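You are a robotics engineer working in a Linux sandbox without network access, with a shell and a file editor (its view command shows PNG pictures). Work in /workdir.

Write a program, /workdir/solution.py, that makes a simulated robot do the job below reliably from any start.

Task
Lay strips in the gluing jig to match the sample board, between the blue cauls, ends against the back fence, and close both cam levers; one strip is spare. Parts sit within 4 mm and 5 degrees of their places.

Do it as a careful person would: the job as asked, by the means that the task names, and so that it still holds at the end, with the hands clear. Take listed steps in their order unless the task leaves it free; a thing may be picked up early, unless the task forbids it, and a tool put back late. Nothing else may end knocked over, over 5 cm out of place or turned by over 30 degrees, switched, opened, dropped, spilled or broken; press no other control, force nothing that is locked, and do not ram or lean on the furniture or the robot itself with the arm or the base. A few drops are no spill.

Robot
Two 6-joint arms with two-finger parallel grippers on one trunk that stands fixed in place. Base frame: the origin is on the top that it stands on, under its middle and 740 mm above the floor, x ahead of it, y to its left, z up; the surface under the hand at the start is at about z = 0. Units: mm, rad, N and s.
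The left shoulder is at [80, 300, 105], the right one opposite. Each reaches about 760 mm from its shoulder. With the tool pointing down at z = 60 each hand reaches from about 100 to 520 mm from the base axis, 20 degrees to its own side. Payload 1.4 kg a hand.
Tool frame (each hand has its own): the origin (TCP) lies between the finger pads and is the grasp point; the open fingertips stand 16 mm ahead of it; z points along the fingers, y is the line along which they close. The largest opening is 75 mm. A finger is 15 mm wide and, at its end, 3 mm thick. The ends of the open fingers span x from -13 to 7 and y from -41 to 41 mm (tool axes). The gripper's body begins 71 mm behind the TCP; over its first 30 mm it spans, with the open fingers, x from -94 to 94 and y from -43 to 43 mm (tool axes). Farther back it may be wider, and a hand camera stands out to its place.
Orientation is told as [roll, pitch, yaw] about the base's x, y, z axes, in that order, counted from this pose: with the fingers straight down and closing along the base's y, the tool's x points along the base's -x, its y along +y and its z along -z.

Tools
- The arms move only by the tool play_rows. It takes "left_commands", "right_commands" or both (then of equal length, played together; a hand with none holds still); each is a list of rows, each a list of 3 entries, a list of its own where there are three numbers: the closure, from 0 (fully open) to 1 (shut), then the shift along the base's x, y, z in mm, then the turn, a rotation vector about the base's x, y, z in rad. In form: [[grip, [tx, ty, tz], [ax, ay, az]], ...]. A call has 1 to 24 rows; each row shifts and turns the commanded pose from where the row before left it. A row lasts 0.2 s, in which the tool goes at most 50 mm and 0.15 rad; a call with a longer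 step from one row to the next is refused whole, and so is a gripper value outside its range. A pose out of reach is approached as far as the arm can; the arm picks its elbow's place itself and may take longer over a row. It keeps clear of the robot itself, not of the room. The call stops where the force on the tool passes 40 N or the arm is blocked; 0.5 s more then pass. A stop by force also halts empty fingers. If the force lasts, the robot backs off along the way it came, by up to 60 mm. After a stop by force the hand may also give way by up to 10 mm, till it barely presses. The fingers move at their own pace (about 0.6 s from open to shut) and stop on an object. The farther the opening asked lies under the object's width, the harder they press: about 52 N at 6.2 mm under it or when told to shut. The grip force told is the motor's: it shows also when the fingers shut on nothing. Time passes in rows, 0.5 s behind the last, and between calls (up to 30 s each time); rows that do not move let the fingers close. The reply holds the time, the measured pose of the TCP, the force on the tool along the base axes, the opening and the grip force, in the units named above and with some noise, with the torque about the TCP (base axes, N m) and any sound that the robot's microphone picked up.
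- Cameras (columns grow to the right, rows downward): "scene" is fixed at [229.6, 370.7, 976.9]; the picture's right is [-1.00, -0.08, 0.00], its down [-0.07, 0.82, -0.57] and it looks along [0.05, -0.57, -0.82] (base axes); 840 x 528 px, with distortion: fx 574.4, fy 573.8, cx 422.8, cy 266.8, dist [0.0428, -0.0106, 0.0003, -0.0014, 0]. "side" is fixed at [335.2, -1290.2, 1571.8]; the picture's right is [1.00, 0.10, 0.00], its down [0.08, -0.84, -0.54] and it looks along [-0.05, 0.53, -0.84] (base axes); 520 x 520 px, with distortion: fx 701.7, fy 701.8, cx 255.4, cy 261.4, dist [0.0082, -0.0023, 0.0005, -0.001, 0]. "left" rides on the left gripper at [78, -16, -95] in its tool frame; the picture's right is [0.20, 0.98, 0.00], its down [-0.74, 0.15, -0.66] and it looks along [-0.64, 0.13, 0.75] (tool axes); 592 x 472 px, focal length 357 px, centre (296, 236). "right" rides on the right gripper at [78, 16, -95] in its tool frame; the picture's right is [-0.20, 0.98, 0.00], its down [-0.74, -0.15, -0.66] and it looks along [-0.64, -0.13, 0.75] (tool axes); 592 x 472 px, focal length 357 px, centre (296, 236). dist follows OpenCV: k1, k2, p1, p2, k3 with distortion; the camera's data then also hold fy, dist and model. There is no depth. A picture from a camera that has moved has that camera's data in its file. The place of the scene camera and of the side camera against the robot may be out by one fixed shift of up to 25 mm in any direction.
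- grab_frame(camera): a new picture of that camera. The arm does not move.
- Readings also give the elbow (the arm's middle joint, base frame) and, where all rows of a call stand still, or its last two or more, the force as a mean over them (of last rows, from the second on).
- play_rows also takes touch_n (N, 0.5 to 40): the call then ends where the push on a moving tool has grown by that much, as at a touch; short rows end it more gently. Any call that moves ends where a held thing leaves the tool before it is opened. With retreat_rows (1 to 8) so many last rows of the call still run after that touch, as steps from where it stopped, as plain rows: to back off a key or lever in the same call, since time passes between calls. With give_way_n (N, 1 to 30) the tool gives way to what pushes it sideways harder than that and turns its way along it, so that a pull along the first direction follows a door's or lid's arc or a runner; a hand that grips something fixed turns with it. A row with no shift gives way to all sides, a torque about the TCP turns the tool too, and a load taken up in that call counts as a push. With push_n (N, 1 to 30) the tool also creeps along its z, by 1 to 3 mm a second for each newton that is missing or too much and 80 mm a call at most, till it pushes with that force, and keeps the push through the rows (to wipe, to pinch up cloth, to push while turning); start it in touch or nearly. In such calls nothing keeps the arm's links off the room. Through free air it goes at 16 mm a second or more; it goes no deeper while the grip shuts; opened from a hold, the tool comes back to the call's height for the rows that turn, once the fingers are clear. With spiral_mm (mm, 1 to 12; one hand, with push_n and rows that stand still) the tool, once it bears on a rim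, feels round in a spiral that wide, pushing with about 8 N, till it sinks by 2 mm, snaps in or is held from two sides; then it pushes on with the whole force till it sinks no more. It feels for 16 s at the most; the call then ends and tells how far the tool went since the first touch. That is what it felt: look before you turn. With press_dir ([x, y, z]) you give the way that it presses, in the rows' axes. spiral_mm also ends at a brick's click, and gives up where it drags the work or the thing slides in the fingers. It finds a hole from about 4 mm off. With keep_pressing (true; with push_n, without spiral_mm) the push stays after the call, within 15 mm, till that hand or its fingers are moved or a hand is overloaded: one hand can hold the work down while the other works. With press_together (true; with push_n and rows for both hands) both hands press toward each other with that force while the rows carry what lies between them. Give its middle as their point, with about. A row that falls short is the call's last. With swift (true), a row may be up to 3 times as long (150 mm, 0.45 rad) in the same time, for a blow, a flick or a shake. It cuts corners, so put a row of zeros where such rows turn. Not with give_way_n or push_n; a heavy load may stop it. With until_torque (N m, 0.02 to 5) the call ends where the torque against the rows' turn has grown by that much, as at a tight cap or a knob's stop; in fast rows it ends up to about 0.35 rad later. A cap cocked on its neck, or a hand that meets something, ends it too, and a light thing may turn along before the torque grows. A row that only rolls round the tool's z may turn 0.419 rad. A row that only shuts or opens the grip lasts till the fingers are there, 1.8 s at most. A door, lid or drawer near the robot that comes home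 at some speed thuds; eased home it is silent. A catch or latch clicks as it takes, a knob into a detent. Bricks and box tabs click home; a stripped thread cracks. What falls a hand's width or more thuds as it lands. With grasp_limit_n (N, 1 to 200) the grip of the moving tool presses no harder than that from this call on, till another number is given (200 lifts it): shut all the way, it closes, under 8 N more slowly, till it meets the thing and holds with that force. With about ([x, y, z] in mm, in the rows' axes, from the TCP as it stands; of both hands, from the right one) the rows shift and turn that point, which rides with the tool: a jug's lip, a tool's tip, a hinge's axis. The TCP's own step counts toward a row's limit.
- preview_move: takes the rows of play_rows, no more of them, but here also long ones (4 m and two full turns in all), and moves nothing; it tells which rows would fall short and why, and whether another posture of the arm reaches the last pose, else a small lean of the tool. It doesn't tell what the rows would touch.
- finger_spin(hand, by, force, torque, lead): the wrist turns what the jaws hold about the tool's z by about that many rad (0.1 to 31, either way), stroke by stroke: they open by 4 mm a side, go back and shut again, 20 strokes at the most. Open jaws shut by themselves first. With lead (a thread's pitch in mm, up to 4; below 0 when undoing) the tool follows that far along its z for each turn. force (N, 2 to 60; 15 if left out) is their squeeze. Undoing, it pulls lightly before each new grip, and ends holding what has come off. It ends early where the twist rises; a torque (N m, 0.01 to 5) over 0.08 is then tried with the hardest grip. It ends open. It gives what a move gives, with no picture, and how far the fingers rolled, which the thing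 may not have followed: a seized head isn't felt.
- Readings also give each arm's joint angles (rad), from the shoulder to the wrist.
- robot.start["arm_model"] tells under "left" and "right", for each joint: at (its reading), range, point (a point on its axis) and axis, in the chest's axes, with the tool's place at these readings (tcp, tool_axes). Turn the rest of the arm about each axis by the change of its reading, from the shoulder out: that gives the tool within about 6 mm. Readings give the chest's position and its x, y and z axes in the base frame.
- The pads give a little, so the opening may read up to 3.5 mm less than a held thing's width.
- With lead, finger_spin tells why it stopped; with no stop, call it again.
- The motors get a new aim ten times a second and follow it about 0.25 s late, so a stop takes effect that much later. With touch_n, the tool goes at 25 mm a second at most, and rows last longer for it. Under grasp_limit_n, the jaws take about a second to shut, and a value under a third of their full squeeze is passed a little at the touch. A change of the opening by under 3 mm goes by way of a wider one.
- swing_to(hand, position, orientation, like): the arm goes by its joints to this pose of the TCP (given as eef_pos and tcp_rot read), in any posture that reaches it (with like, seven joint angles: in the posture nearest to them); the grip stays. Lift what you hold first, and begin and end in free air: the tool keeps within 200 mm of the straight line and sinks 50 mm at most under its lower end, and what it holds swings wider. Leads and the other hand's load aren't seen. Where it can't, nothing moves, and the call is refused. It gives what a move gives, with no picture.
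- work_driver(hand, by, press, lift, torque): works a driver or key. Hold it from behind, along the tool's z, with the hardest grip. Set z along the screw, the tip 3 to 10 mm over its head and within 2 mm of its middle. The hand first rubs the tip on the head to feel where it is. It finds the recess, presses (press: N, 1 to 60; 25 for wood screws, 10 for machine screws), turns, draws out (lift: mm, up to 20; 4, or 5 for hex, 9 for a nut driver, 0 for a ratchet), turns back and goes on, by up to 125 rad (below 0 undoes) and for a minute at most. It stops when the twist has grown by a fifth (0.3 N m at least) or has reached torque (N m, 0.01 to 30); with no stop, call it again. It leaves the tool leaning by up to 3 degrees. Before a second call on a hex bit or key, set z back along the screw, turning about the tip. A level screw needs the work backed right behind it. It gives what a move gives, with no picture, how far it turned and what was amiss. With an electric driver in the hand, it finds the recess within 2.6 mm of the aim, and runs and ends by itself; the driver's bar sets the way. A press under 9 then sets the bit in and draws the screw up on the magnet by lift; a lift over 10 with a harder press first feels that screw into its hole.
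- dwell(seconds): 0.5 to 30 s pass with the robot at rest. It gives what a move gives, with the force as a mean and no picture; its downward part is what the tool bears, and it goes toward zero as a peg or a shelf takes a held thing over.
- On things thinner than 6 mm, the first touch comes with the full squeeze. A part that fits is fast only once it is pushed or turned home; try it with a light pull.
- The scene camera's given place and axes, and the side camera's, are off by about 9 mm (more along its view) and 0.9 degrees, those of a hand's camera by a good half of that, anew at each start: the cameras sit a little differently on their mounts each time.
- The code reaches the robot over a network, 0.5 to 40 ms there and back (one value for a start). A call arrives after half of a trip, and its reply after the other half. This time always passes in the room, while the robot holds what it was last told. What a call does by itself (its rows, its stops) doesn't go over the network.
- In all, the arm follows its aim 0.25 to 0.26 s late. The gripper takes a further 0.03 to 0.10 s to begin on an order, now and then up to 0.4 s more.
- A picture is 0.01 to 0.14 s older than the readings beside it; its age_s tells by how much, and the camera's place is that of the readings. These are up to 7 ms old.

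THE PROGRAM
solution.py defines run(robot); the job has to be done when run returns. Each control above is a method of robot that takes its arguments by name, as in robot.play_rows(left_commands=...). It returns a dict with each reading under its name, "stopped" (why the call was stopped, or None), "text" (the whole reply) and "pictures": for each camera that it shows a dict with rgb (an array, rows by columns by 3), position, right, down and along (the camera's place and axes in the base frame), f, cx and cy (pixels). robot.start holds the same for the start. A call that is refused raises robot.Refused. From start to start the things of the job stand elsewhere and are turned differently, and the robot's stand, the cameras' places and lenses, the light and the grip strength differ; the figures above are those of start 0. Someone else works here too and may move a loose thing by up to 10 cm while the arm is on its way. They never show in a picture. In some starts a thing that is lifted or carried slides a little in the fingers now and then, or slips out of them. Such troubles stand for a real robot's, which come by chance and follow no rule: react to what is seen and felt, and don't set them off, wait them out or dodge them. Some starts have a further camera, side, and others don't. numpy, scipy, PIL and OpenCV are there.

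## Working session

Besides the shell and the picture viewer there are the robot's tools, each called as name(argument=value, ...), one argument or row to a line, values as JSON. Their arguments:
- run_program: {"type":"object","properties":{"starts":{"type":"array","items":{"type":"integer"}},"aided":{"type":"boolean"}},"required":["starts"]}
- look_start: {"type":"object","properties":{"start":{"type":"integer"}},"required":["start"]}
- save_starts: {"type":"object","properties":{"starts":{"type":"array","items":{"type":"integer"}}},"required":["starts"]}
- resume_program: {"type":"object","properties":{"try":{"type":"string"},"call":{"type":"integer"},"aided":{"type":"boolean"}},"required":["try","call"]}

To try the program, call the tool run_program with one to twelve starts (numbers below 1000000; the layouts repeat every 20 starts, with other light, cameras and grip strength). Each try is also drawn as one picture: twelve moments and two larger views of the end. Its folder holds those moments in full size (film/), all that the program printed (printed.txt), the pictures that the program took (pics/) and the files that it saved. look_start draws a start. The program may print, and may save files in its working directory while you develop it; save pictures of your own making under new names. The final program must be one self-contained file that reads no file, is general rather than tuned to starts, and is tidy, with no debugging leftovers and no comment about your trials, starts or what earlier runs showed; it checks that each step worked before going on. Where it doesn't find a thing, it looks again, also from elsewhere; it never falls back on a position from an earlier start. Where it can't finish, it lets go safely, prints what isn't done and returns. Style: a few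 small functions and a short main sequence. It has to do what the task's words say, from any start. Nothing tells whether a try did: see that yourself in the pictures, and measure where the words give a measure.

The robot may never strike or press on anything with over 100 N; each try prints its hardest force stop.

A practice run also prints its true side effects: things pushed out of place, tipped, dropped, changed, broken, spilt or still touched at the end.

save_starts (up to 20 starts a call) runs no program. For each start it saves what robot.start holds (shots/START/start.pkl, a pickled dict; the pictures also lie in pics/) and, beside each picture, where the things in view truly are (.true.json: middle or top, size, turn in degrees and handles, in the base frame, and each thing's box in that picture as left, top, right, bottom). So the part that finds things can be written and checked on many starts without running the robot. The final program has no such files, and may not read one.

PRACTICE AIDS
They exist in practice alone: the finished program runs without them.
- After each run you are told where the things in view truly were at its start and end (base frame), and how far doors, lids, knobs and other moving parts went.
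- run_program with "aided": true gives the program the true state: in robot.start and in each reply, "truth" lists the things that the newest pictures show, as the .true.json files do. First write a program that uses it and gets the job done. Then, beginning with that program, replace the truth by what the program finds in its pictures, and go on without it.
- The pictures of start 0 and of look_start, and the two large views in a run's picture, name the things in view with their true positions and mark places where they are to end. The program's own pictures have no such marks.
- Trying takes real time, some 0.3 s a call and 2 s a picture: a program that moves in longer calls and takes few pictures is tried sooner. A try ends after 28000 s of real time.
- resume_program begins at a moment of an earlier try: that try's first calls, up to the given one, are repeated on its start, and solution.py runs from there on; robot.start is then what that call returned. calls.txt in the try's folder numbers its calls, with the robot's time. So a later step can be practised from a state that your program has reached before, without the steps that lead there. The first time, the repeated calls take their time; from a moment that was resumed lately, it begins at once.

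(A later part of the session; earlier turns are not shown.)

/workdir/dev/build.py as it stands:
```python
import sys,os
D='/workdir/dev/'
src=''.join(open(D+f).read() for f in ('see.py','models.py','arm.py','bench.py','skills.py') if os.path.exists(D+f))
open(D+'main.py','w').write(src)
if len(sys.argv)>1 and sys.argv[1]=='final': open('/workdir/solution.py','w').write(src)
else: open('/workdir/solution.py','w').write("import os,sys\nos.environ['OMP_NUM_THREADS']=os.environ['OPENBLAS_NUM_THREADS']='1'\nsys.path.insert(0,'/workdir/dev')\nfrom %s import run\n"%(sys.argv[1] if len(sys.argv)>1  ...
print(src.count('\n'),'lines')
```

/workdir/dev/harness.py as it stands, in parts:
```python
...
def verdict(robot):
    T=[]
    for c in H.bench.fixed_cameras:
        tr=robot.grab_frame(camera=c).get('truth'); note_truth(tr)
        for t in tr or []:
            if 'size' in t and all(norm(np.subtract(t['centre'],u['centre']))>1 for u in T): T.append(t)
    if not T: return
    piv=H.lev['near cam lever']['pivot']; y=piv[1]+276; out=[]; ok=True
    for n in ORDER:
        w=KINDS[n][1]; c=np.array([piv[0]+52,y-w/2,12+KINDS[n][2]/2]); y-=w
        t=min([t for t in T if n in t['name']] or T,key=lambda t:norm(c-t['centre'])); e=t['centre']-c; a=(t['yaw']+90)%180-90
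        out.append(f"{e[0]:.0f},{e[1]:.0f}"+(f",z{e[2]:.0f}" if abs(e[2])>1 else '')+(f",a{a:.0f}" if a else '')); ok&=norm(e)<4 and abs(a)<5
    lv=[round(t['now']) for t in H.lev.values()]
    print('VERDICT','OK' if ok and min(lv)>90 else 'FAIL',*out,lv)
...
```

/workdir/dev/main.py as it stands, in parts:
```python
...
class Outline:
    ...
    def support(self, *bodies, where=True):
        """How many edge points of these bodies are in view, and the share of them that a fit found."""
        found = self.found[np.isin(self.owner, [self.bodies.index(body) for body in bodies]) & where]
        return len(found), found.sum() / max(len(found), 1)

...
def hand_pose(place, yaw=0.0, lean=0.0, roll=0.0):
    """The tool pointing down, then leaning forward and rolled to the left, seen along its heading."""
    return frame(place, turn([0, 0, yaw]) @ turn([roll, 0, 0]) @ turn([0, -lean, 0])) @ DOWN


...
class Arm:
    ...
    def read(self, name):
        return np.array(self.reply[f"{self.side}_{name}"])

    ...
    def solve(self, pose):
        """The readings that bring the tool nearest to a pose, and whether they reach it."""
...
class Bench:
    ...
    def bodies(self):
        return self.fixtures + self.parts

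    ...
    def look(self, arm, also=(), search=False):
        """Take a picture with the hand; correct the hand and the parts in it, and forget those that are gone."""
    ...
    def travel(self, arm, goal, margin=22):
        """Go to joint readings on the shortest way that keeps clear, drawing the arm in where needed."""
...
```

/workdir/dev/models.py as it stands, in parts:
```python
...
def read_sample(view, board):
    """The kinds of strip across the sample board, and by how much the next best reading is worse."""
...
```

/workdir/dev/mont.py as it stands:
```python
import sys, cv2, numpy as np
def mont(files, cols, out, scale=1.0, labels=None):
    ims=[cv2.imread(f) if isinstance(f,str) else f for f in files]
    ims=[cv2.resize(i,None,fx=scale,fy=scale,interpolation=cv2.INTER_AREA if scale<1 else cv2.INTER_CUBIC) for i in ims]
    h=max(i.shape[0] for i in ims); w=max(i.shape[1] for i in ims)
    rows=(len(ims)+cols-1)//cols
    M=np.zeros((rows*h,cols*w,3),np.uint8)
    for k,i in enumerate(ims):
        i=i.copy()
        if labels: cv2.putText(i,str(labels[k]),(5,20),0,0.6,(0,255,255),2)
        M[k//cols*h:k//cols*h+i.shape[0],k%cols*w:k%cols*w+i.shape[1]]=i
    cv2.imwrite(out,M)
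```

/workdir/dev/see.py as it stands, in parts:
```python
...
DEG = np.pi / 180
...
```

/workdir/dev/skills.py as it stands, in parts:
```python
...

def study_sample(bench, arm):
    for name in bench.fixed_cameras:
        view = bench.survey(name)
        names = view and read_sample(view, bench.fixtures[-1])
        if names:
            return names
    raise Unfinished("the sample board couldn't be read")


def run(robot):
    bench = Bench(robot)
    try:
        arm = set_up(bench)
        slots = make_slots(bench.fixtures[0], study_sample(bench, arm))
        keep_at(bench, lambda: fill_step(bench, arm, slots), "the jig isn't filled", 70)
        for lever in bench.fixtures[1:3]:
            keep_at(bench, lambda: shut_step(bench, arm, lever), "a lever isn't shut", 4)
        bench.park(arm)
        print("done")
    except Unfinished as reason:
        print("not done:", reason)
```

```bash
cd /workdir/dev && python3 - <<'EOF'
s=open('skills.py').read()
a=s.index('def study_sample'); b=s.index('def run(robot)')
s=s[:a]+'''def sample_views(bench, arm):
    yield from filter(None, map(bench.survey, bench.fixed_cameras))
    for y in (161, 100, 220):
        bench.travel(arm, arm.solve(bench.fixtures[0].pose @ hand_pose([190, y, 250], lean=35 * DEG))[0])
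        yield bench.look(arm)


def study_sample(bench, arm):
    """The strips of the sample board, read from as many places as it takes to be sure."""
    votes = Counter()
    for view in sample_views(bench, arm):
        margin, names = read_sample(view, bench.fixtures[-1])
        print("sample", round(margin), round(view.misfit, 1), [n[:2] + n[-2:] for n in names])
        votes[tuple(names)] += margin
        if 2 * max(votes.values()) - sum(votes.values()) > 6000:
            break
    return max(votes, key=votes.get)


'''+s[b:]
open('skills.py','w').write(s)
s=open('see.py').read()
s="from collections import Counter\n\n"+s
open('see.py','w').write(s)
EOF
python3 build.py
```

```text
1205 lines
```

run_program(
  starts=[0],
  aided=true,
)

```text
start 0: the program ran to its end; ended at 198 s after 127 calls; force stops 0; side effects: none; picture: runs/015_start0/film.png
truly, at the start (base frame, mm): blue caul middle [277.0, 19.0, 20.0], turned -5.0 degrees; wide walnut strip middle [279.0, -656.0, 11.0], turned 2.0 degrees; narrow maple strip middle [341.0, 13.0, 11.0], turned 2.0 degrees; narrow padauk strip middle [381.0, -635.0, 11.0], turned 179.0 degrees; narrow maple strip middle [584.0, -38.0, 11.0], turned -8.0 degrees; wide cherry strip middle [150.0, -34.0, 11.0], turned -16.0 degrees; narrow maple strip middle [117.0, -522.0, 11.0], turned 35.0 degrees; narrow padauk strip middle [450.0, 7.0, 11.0], turned 7.0 degrees; narrow maple strip middle [603.0, -562.0, 11.0], turned -3.0 degrees; wide walnut strip middle [392.0, 36.0, 11.0], turned 4.0 degrees; blue caul middle [427.0, -627.0, 20.0], turned 1.0 degrees; narrow walnut strip middle [335.0, -625.0, 11.0], turned 1.0 degrees; near cam lever middle [279.0, -430.0, 31.0], turned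 to 0.0 degrees (shut 0.0, open 100.0); far cam lever middle [389.0, -430.0, 31.0], turned to 0.0 degrees (shut 0.0, open 100.0)
truly, at the end (base frame, mm): blue caul middle [341.0, -150.0, 32.0], turned -90.0 degrees; wide walnut strip middle [279.0, -656.0, 11.0], turned 2.0 degrees; narrow maple strip middle [424.0, -213.0, 37.0], turned -90.0 degrees; narrow padauk strip middle [381.0, -635.0, 11.0], turned 179.0 degrees; narrow maple strip middle [584.0, -38.0, 11.0], turned -8.0 degrees; wide cherry strip middle [150.0, -34.0, 11.0], turned -16.0 degrees; narrow maple strip middle [117.0, -522.0, 11.0], turned 35.0 degrees; narrow padauk strip middle [450.0, 7.0, 11.0], turned 7.0 degrees; narrow maple strip middle [603.0, -562.0, 11.0], turned -3.0 degrees; wide walnut strip middle [340.0, -175.0, 23.0], turned -90.0 degrees; blue caul middle [427.0, -627.0, 20.0], turned 1.0 degrees; far cam lever middle [389.0, -430.0, 31.0], turned to 0.0 degrees (shut 0.0, open 100.0); near cam lever middle [279.0, -430.0, 31.0], turned to 0.0 degrees (shut 0.0, open 100.0); striped sample board middle [653.0, -255.0, 125.0], turned -90.0 degrees
truly, parts that move: near cam lever turns from 0 (shut) to 100 (open) degrees: 0 at the start, 0 to 0 on the way, 0 at the end; far cam lever turns from 0 (shut) to 100 (open) degrees: 0 at the start, 0 to 0 on the way, 0 at the end
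ch.look(arm)
           ~~~~~~~~~~^^^^^
  File "/workdir/dev/harness.py", line 51, in g
    sup=np.round(v.outline.support(*s.bodies()),2).tolist() if nm=='look' else ''
                 ~~~~~~~~~~~~~~~~~^^^^^^^^^^^^^
  File "/workdir/dev/main.py", line 217, in support
    found = self.found[np.isin(self.owner, [self.bodies.index(body) for body in bodies]) & where]
                                            ~~~~~~~~~~~~~~~~~^^^^^^
ValueError: <main.Part object at 0x7fcb299f6ba0> is not in list

ale', 'chry', 'male', 'pauk', 'male', 'wiut'] / sample 85 1.7 ['wiut', 'male', 'pauk', 'male', 'chry', 'male', 'pauk', 'male', 'wiut'] / sample 72 1.6 ['wiut', 'male', 'pauk', 'male', 'chry', 'male', 'pauk', 'male', 'wiut'] / sample 33 2.3 ['wiut', 'male', 'pauk', 'male', 'chry', 'male', 'pauk', 'male', 'wiut'] / sample 4 2.6 ['wiut', 'male', 'pauk', 'male', 'chry', 'male', 'pauk', 'male', 'wiut']
125 calls 196s real 312s
VERDICT FAIL 1,0,a-90 0,0,a-90 84,-15,z14,a-90 110,221,z-12,a7 84,17,z14,a-90 -190,221,z-12,a-16 84,67,z14,a-90 110,303,z-12,a7 84,99,z14,a-90 0,160,a-90 1,210,a-90 [0, 0]
```

```bash
cd /workdir/dev && python3 - <<'EOF'
s=open('harness.py').read()
s=s.replace("v.outline.support(*s.bodies())","v.outline.support(*v.outline.bodies[:-1])").replace("a=(t['yaw']+90)%180-90","a=t['yaw']%180-90")
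open('harness.py','w').write(s)
EOF
cut -c1-330 ../runs/015_start0/log.txt | head -60; cd ../runs/015_start0; python3 -c "
import sys; sys.path.insert(0,'/workdir/dev')
from mont import mont
import glob
f=sorted(glob.glob('o0*.jpg')); mont(f[:9],3,'/workdir/view/a.png',.7,f)"
```

```text
[10 13s] look o001 0.6s [-0.5, -1.6, -0.4, 1.9, -3.2, -1.5] [701.0, 0.7] |  lev [0, 0]
[11 13s] look o002 0.5s [0.1, 0.0, 0.0, 0.0, -0.0, -0.0] [701.0, 0.71] |  lev [0, 0]
[12 13s] survey o003 2.1s scene  |  lev [0, 0]
[12 13s] PRINT sample 129 1.1 ['wiut', 'male', 'pauk', 'male', 'chry', 'male', 'pauk', 'male', 'wiut']
[13 13s] survey o004 1.3s side  |  lev [0, 0]
[13 13s] PRINT sample 85 1.7 ['wiut', 'male', 'pauk', 'male', 'chry', 'male', 'pauk', 'male', 'wiut']
[15 22s] look o005 0.3s [1.6, -0.2, 0.6, 0.1, 0.1, 0.4] [235.0, 0.49] |  lev [0, 0]
[15 22s] PRINT sample 72 1.6 ['wiut', 'male', 'pauk', 'male', 'chry', 'male', 'pauk', 'male', 'wiut']
[17 24s] look o006 0.2s [-0.7, 0.0, -0.5, -0.2, -0.2, -0.2] [172.0, 0.58] |  lev [0, 0]
[17 24s] PRINT sample 33 2.3 ['wiut', 'male', 'pauk', 'male', 'chry', 'male', 'pauk', 'male', 'wiut']
[19 26s] look o007 0.3s [1.2, -0.3, 0.7, -0.3, 0.3, -0.0] [265.0, 0.46] |  lev [0, 0]
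[19 26s] PRINT sample 4 2.6 ['wiut', 'male', 'pauk', 'male', 'chry', 'male', 'pauk', 'male', 'wiut']
[21 30s] survey o008 5.3s scene  +(padauk [450, 6, 11] 97) +(wide walnut [391, 34, 11] 94) +(caul [276, 18, 20] 85) +(maple [341, 11, 11] 92) +(maple [584, -40, 11] 82) +(maple [603, -566, 11] 87) +(wide walnut [276, -657, 11] 91) +(cherry [148, -35, 11] 75) | MISSING padauk[381, -635, 11]; MISSING maple[117, -522, 11]; MISSING 
[21 30s] > pick right caul [276, 18, 20] 85
[23 39s] look o009 1.3s [-1.5, 1.6, -0.7, 0.5, 0.3, 0.0] [807.0, 0.87] | *caul[-1.7, 0.1, 0.0, -0.2]; MISSING padauk[381, -635, 11]; MISSING maple[117, -522, 11]; MISSING caul[427, -627, 20] lev [0, 0]
[25 42s] look o010 0.8s [2.3, -0.3, 0.7, 0.1, 0.2, 0.0] [744.0, 0.87] | *caul[0.2, 0.9, 0.0, -0.3]; MISSING padauk[381, -635, 11]; MISSING maple[117, -522, 11]; MISSING caul[427, -627, 20] lev [0, 0]
[32 52s] > lay 
[34 56s] look o011 0.8s [0.6, 0.3, -1.4, -0.7, -0.1, -0.3] [882.0, 0.81] | *caul[1.6, -0.8, -0.5, 0.2]; MISSING padauk[381, -635, 11]; MISSING maple[117, -522, 11]; MISSING caul[427, -627, 20] lev [0, 0]
[37 60s] look o012 0.8s [0.9, -0.8, 0.8, -0.1, 0.1, 0.2] [744.0, 0.79] | *caul[2.1, -1.0, -1.0, 0.3]; MISSING padauk[381, -635, 11]; MISSING maple[117, -522, 11]; MISSING caul[427, -627, 20] lev [0, 0]
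[44 70s] look o013 0.8s [-0.1, 2.3, 0.3, 0.0, -0.4, -0.2] [996.0, 0.79] | *caul[3.5, -0.1, 0.0, 0.4]; MISSING padauk[381, -635, 11]; MISSING maple[117, -522, 11]; MISSING caul[427, -627, 20] lev [0, 0]
[44 70s] > push_sideways caul [  3.5 -12.1   0.4]
[53 85s] look o014 0.8s [0.1, -1.4, 0.7, 0.8, -0.5, 0.2] [812.0, 0.78] | *caul[-0.5, -1.8, 0.0, 0.3]; MISSING padauk[381, -635, 11]; MISSING maple[117, -522, 11]; MISSING caul[427, -627, 20] lev [0, 0]
[53 85s] > pick right wide walnut [391, 34, 11] 94
[55 90s] look o015 0.9s [-0.1, -1.3, 0.6, -0.2, 0.8, 0.1] [575.0, 0.86] | MISSING padauk[381, -635, 11]; MISSING maple[117, -522, 11]; *wide walnut[-0.0, 1.8, 0.0, 0.3]; MISSING caul[427, -627, 20] lev [0, 0]
[57 93s] look o016 0.8s [0.5, 0.3, -0.2, -0.4, -0.0, 0.1] [500.0, 0.81] | MISSING padauk[381, -635, 11]; MISSING maple[117, -522, 11]; *wide walnut[2.6, 1.2, 0.0, 0.2]; MISSING caul[427, -627, 20] lev [0, 0]
[65 104s] > lay 
[67 110s] look o017 1.1s [1.3, 1.0, -2.8, -0.2, -0.1, -0.8] [876.0, 0.8] | MISSING padauk[381, -635, 11]; MISSING maple[117, -522, 11]; maple[3.0, 4.9, 0.0, 0.0]; *wide walnut[3.8, -2.4, -1.2, 0.4]; MISSING caul[427, -627, 20]; MISSING narrow walnut[335, -625, 11] lev [0, 0]
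[70 114s] look o018 0.7s [0.5, -1.3, 0.1, 0.2, -0.2, 0.0] [653.0, 0.77] | MISSING padauk[381, -635, 11]; MISSING maple[117, -522, 11]; maple[3.0, 4.9, 0.0, 0.0]; *wide walnut[3.9, -2.5, -1.2, 0.7] tilt4; MISSING caul[427, -627, 20]; MISSING narrow walnut[335, -625, 11] lev [0, 0]
[77 123s] look o019 0.7s [-0.0, 0.1, -0.8, -0.1, 0.5, 0.1] [894.0, 0.81] | MISSING padauk[381, -635, 11]; MISSING maple[117, -522, 11]; maple[3.0, 4.9, 0.0, 0.0]; *wide walnut[-0.8, -1.8, 0.0, 0.3]; MISSING caul[427, -627, 20]; MISSING narrow walnut[335, -625, 11] lev [0, 0]
[77 123s] > push_sideways wide walnut [ -0.8 -21.8   0.3]
[86 137s] look o020 0.9s [0.1, -0.4, 2.6, 0.7, -0.5, 0.4] [851.0, 0.84] | MISSING padauk[381, -635, 11]; cherry[0.1, 3.2, 0.0, 0.5]; MISSING maple[117, -522, 11]; maple[3.0, 4.9, 0.0, 0.0]; *wide walnut[-1.7, -1.1, 0.0, 0.0]; MISSING caul[427, -627, 20]; MISSING narrow walnut[335, -625, 11] lev [0, 0]
[86 137s] > pick right maple [340, 10, 11] 92
[88 143s] look o021 0.7s [-1.4, 0.8, -0.4, -0.2, 0.0, 0.0] [407.0, 0.85] | *maple[0.0, 1.3, 0.0, 0.3]; MISSING padauk[381, -635, 11]; cherry[-0.4, 4.2, 0.0, 0.6]; MISSING maple[117, -522, 11]; maple[3.0, 4.9, 0.0, 0.0]; MISSING caul[427, -627, 20] lev [0, 0]
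[90 146s] look o022 0.6s [1.1, -0.4, 0.7, -0.0, 0.2, -0.1] [343.0, 0.72] | MISSING maple[326, 71, 11]; MISSING padauk[381, -635, 11]; cherry[-0.4, 4.2, 0.0, 0.6]; MISSING maple[117, -522, 11]; maple[3.0, 4.9, 0.0, 0.0]; MISSING caul[427, -627, 20] lev [0, 0]
[96 154s] > lay 
[98 160s] look o023 1.0s [-1.2, 0.6, -1.4, -0.3, -0.0, -0.6] [805.0, 0.72] | MISSING maple[413, -211, 74]; MISSING padauk[381, -635, 11]; maple[-0.9, 3.4, 0.0, -0.2]; cherry[-0.4, 4.2, 0.0, 0.6]; MISSING maple[117, -522, 11]; maple[3.0, 4.9, 0.0, 0.0]; MISSING caul[427, -627, 20]; MISSING narrow walnut[335, -625, 11] lev [0, 0]
[104 167s] look o024 0.8s [0.4, -1.3, 0.6, 0.0, 0.1, 0.1] [571.0, 0.68] | caul[-4.2, -2.1, 0.0, 0.2]; MISSING maple[414, -216, 37]; MISSING padauk[381, -635, 11]; maple[-0.9, 3.4, 0.0, -0.2]; cherry[-0.4, 4.2, 0.0, 0.6]; MISSING maple[117, -522, 11]; maple[3.0, 4.9, 0.0, 0.0]; MISSING caul[427, -627, 20]; MISSING narrow walnut[3
[110 175s] look o025 0.6s [-0.5, 1.4, -0.1, -0.1, 0.0, -0.1] [836.0, 0.75] | MISSING maple[424, -213, 37]; MISSING padauk[381, -635, 11]; maple[-0.8, 5.0, 0.0, -0.2]; cherry[-0.4, 4.2, 0.0, 0.6]; MISSING maple[117, -522, 11]; maple[3.0, 4.9, 0.0, 0.0]; MISSING caul[427, -627, 20]; MISSING narrow walnut[335, -625, 11] lev [0, 0]
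[110 175s] > drag_lengthways caul [-3.5 -1.6  0.3]
[112 177s] look o026 0.7s [0.4, -0.4, -0.5, -0.1, 0.2, 0.3] [873.0, 0.72] | *caul[-3.6, -0.7, 0.0, 0.6]; MISSING maple[424, -213, 37]; MISSING padauk[381, -635, 11]; maple[-0.5, 5.0, 0.0, 0.0]; cherry[-0.4, 4.2, 0.0, 0.6]; MISSING maple[117, -522, 11]; maple[3.0, 4.9, 0.0, 0.0]; MISSING caul[427, -627, 20] lev [0, 0]
[125 196s] Traceback (most recent call last):
  File "/workdir/dev/harness.py", line 80, in run
    try: (main or M.run)(robot)
         ~~~~~~~~~~~~~~~^^^^^^^
  File "/workdir/dev/main.py", line 1199, in run
    keep_at(bench, lambda: fill_step(bench, arm, slots), "the jig isn't filled", 70)
    ~~~~~~~^^^^^^^^^^^^^^^^^^^^^^^^^^^^^^^^^^^^^^^^^^^^^^^^^^^^^^^^^^^^^^^^^^^^^^^^^
  File "/workdir/dev/main.py", line 1149, in keep_at
    if step():
       ~~~~^^
  File "/workdir/dev/main.py", line 1199, in <lambda>
    keep_at(bench, lambda: fill_step(bench, arm, slots), "the jig isn't filled", 70)
                           ~~~~~~~~~^^^^^^^^^^^^^^^^^^^
  File "/workdir/dev/main.py", line 1096, in fill_step
    return inspect(bench, arm, slot) is None
           ~~~~~~~^^^^^^^^^^^^^^^^^^
  File "/workdir/dev/main.py", line 1081, in inspect
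    return bench.look(arm)
           ~~~~~~~~~~^^^^^
  File "/workdir/dev/harness.py", line 51, in g
```

View /workdir/view/a.png

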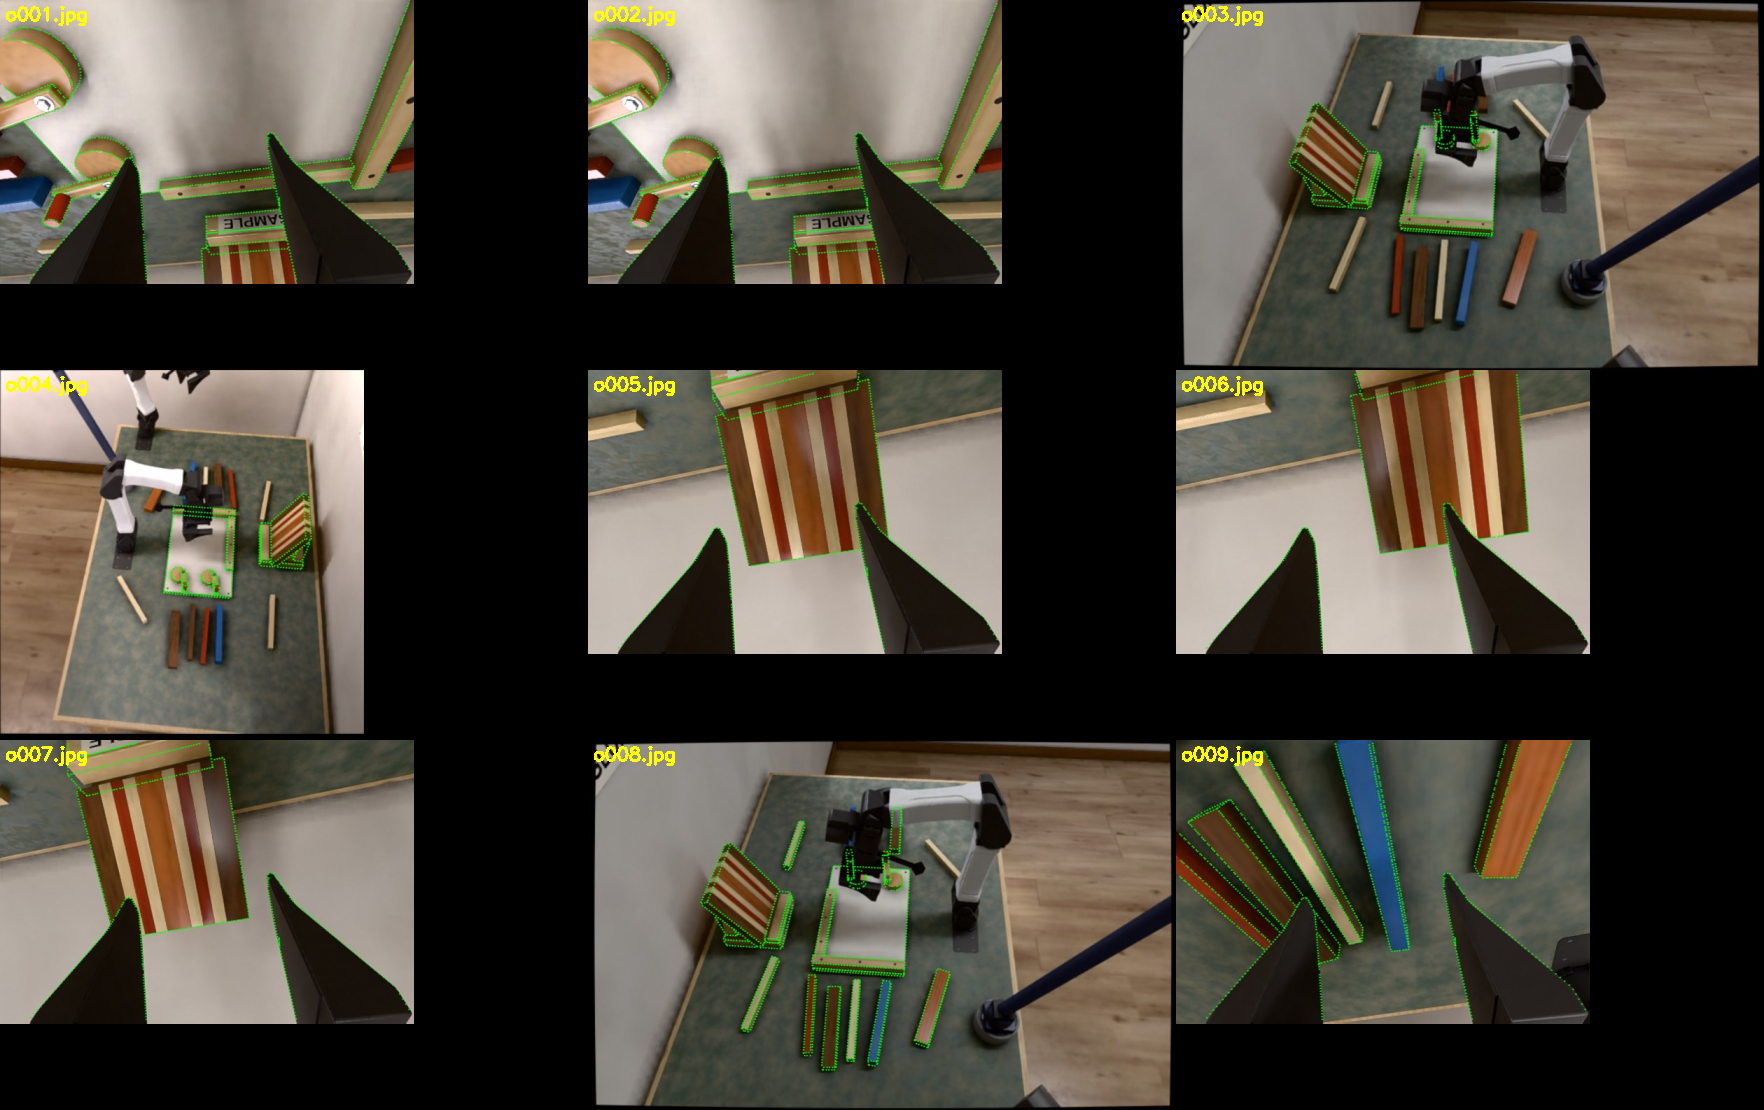

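```bash
cd /workdir/runs/015_start0; python3 -c "
import sys; sys.path.insert(0,'/workdir/dev')
from mont import mont
import glob
f=sorted(glob.glob('o0*.jpg')); mont(f[18:27],3,'/workdir/view/a.png',.9,f[18:])"; sed -n 84,100p calls.txt | cut -c1-200
```

```text
84 133.0 s play_rows
85 137.1 s play_rows
86 137.2 s grab_frame
87 143.4 s play_rows
88 143.4 s grab_frame
89 145.7 s play_rows
90 145.7 s grab_frame
91 147.7 s play_rows
92 148.6 s play_rows
93 149.8 s play_rows
94 150.7 s play_rows
95 152.4 s play_rows
96 154.2 s play_rows
97 160.2 s play_rows
98 160.3 s grab_frame
99 162.4 s play_rows
100 163.8 s play_rows
```

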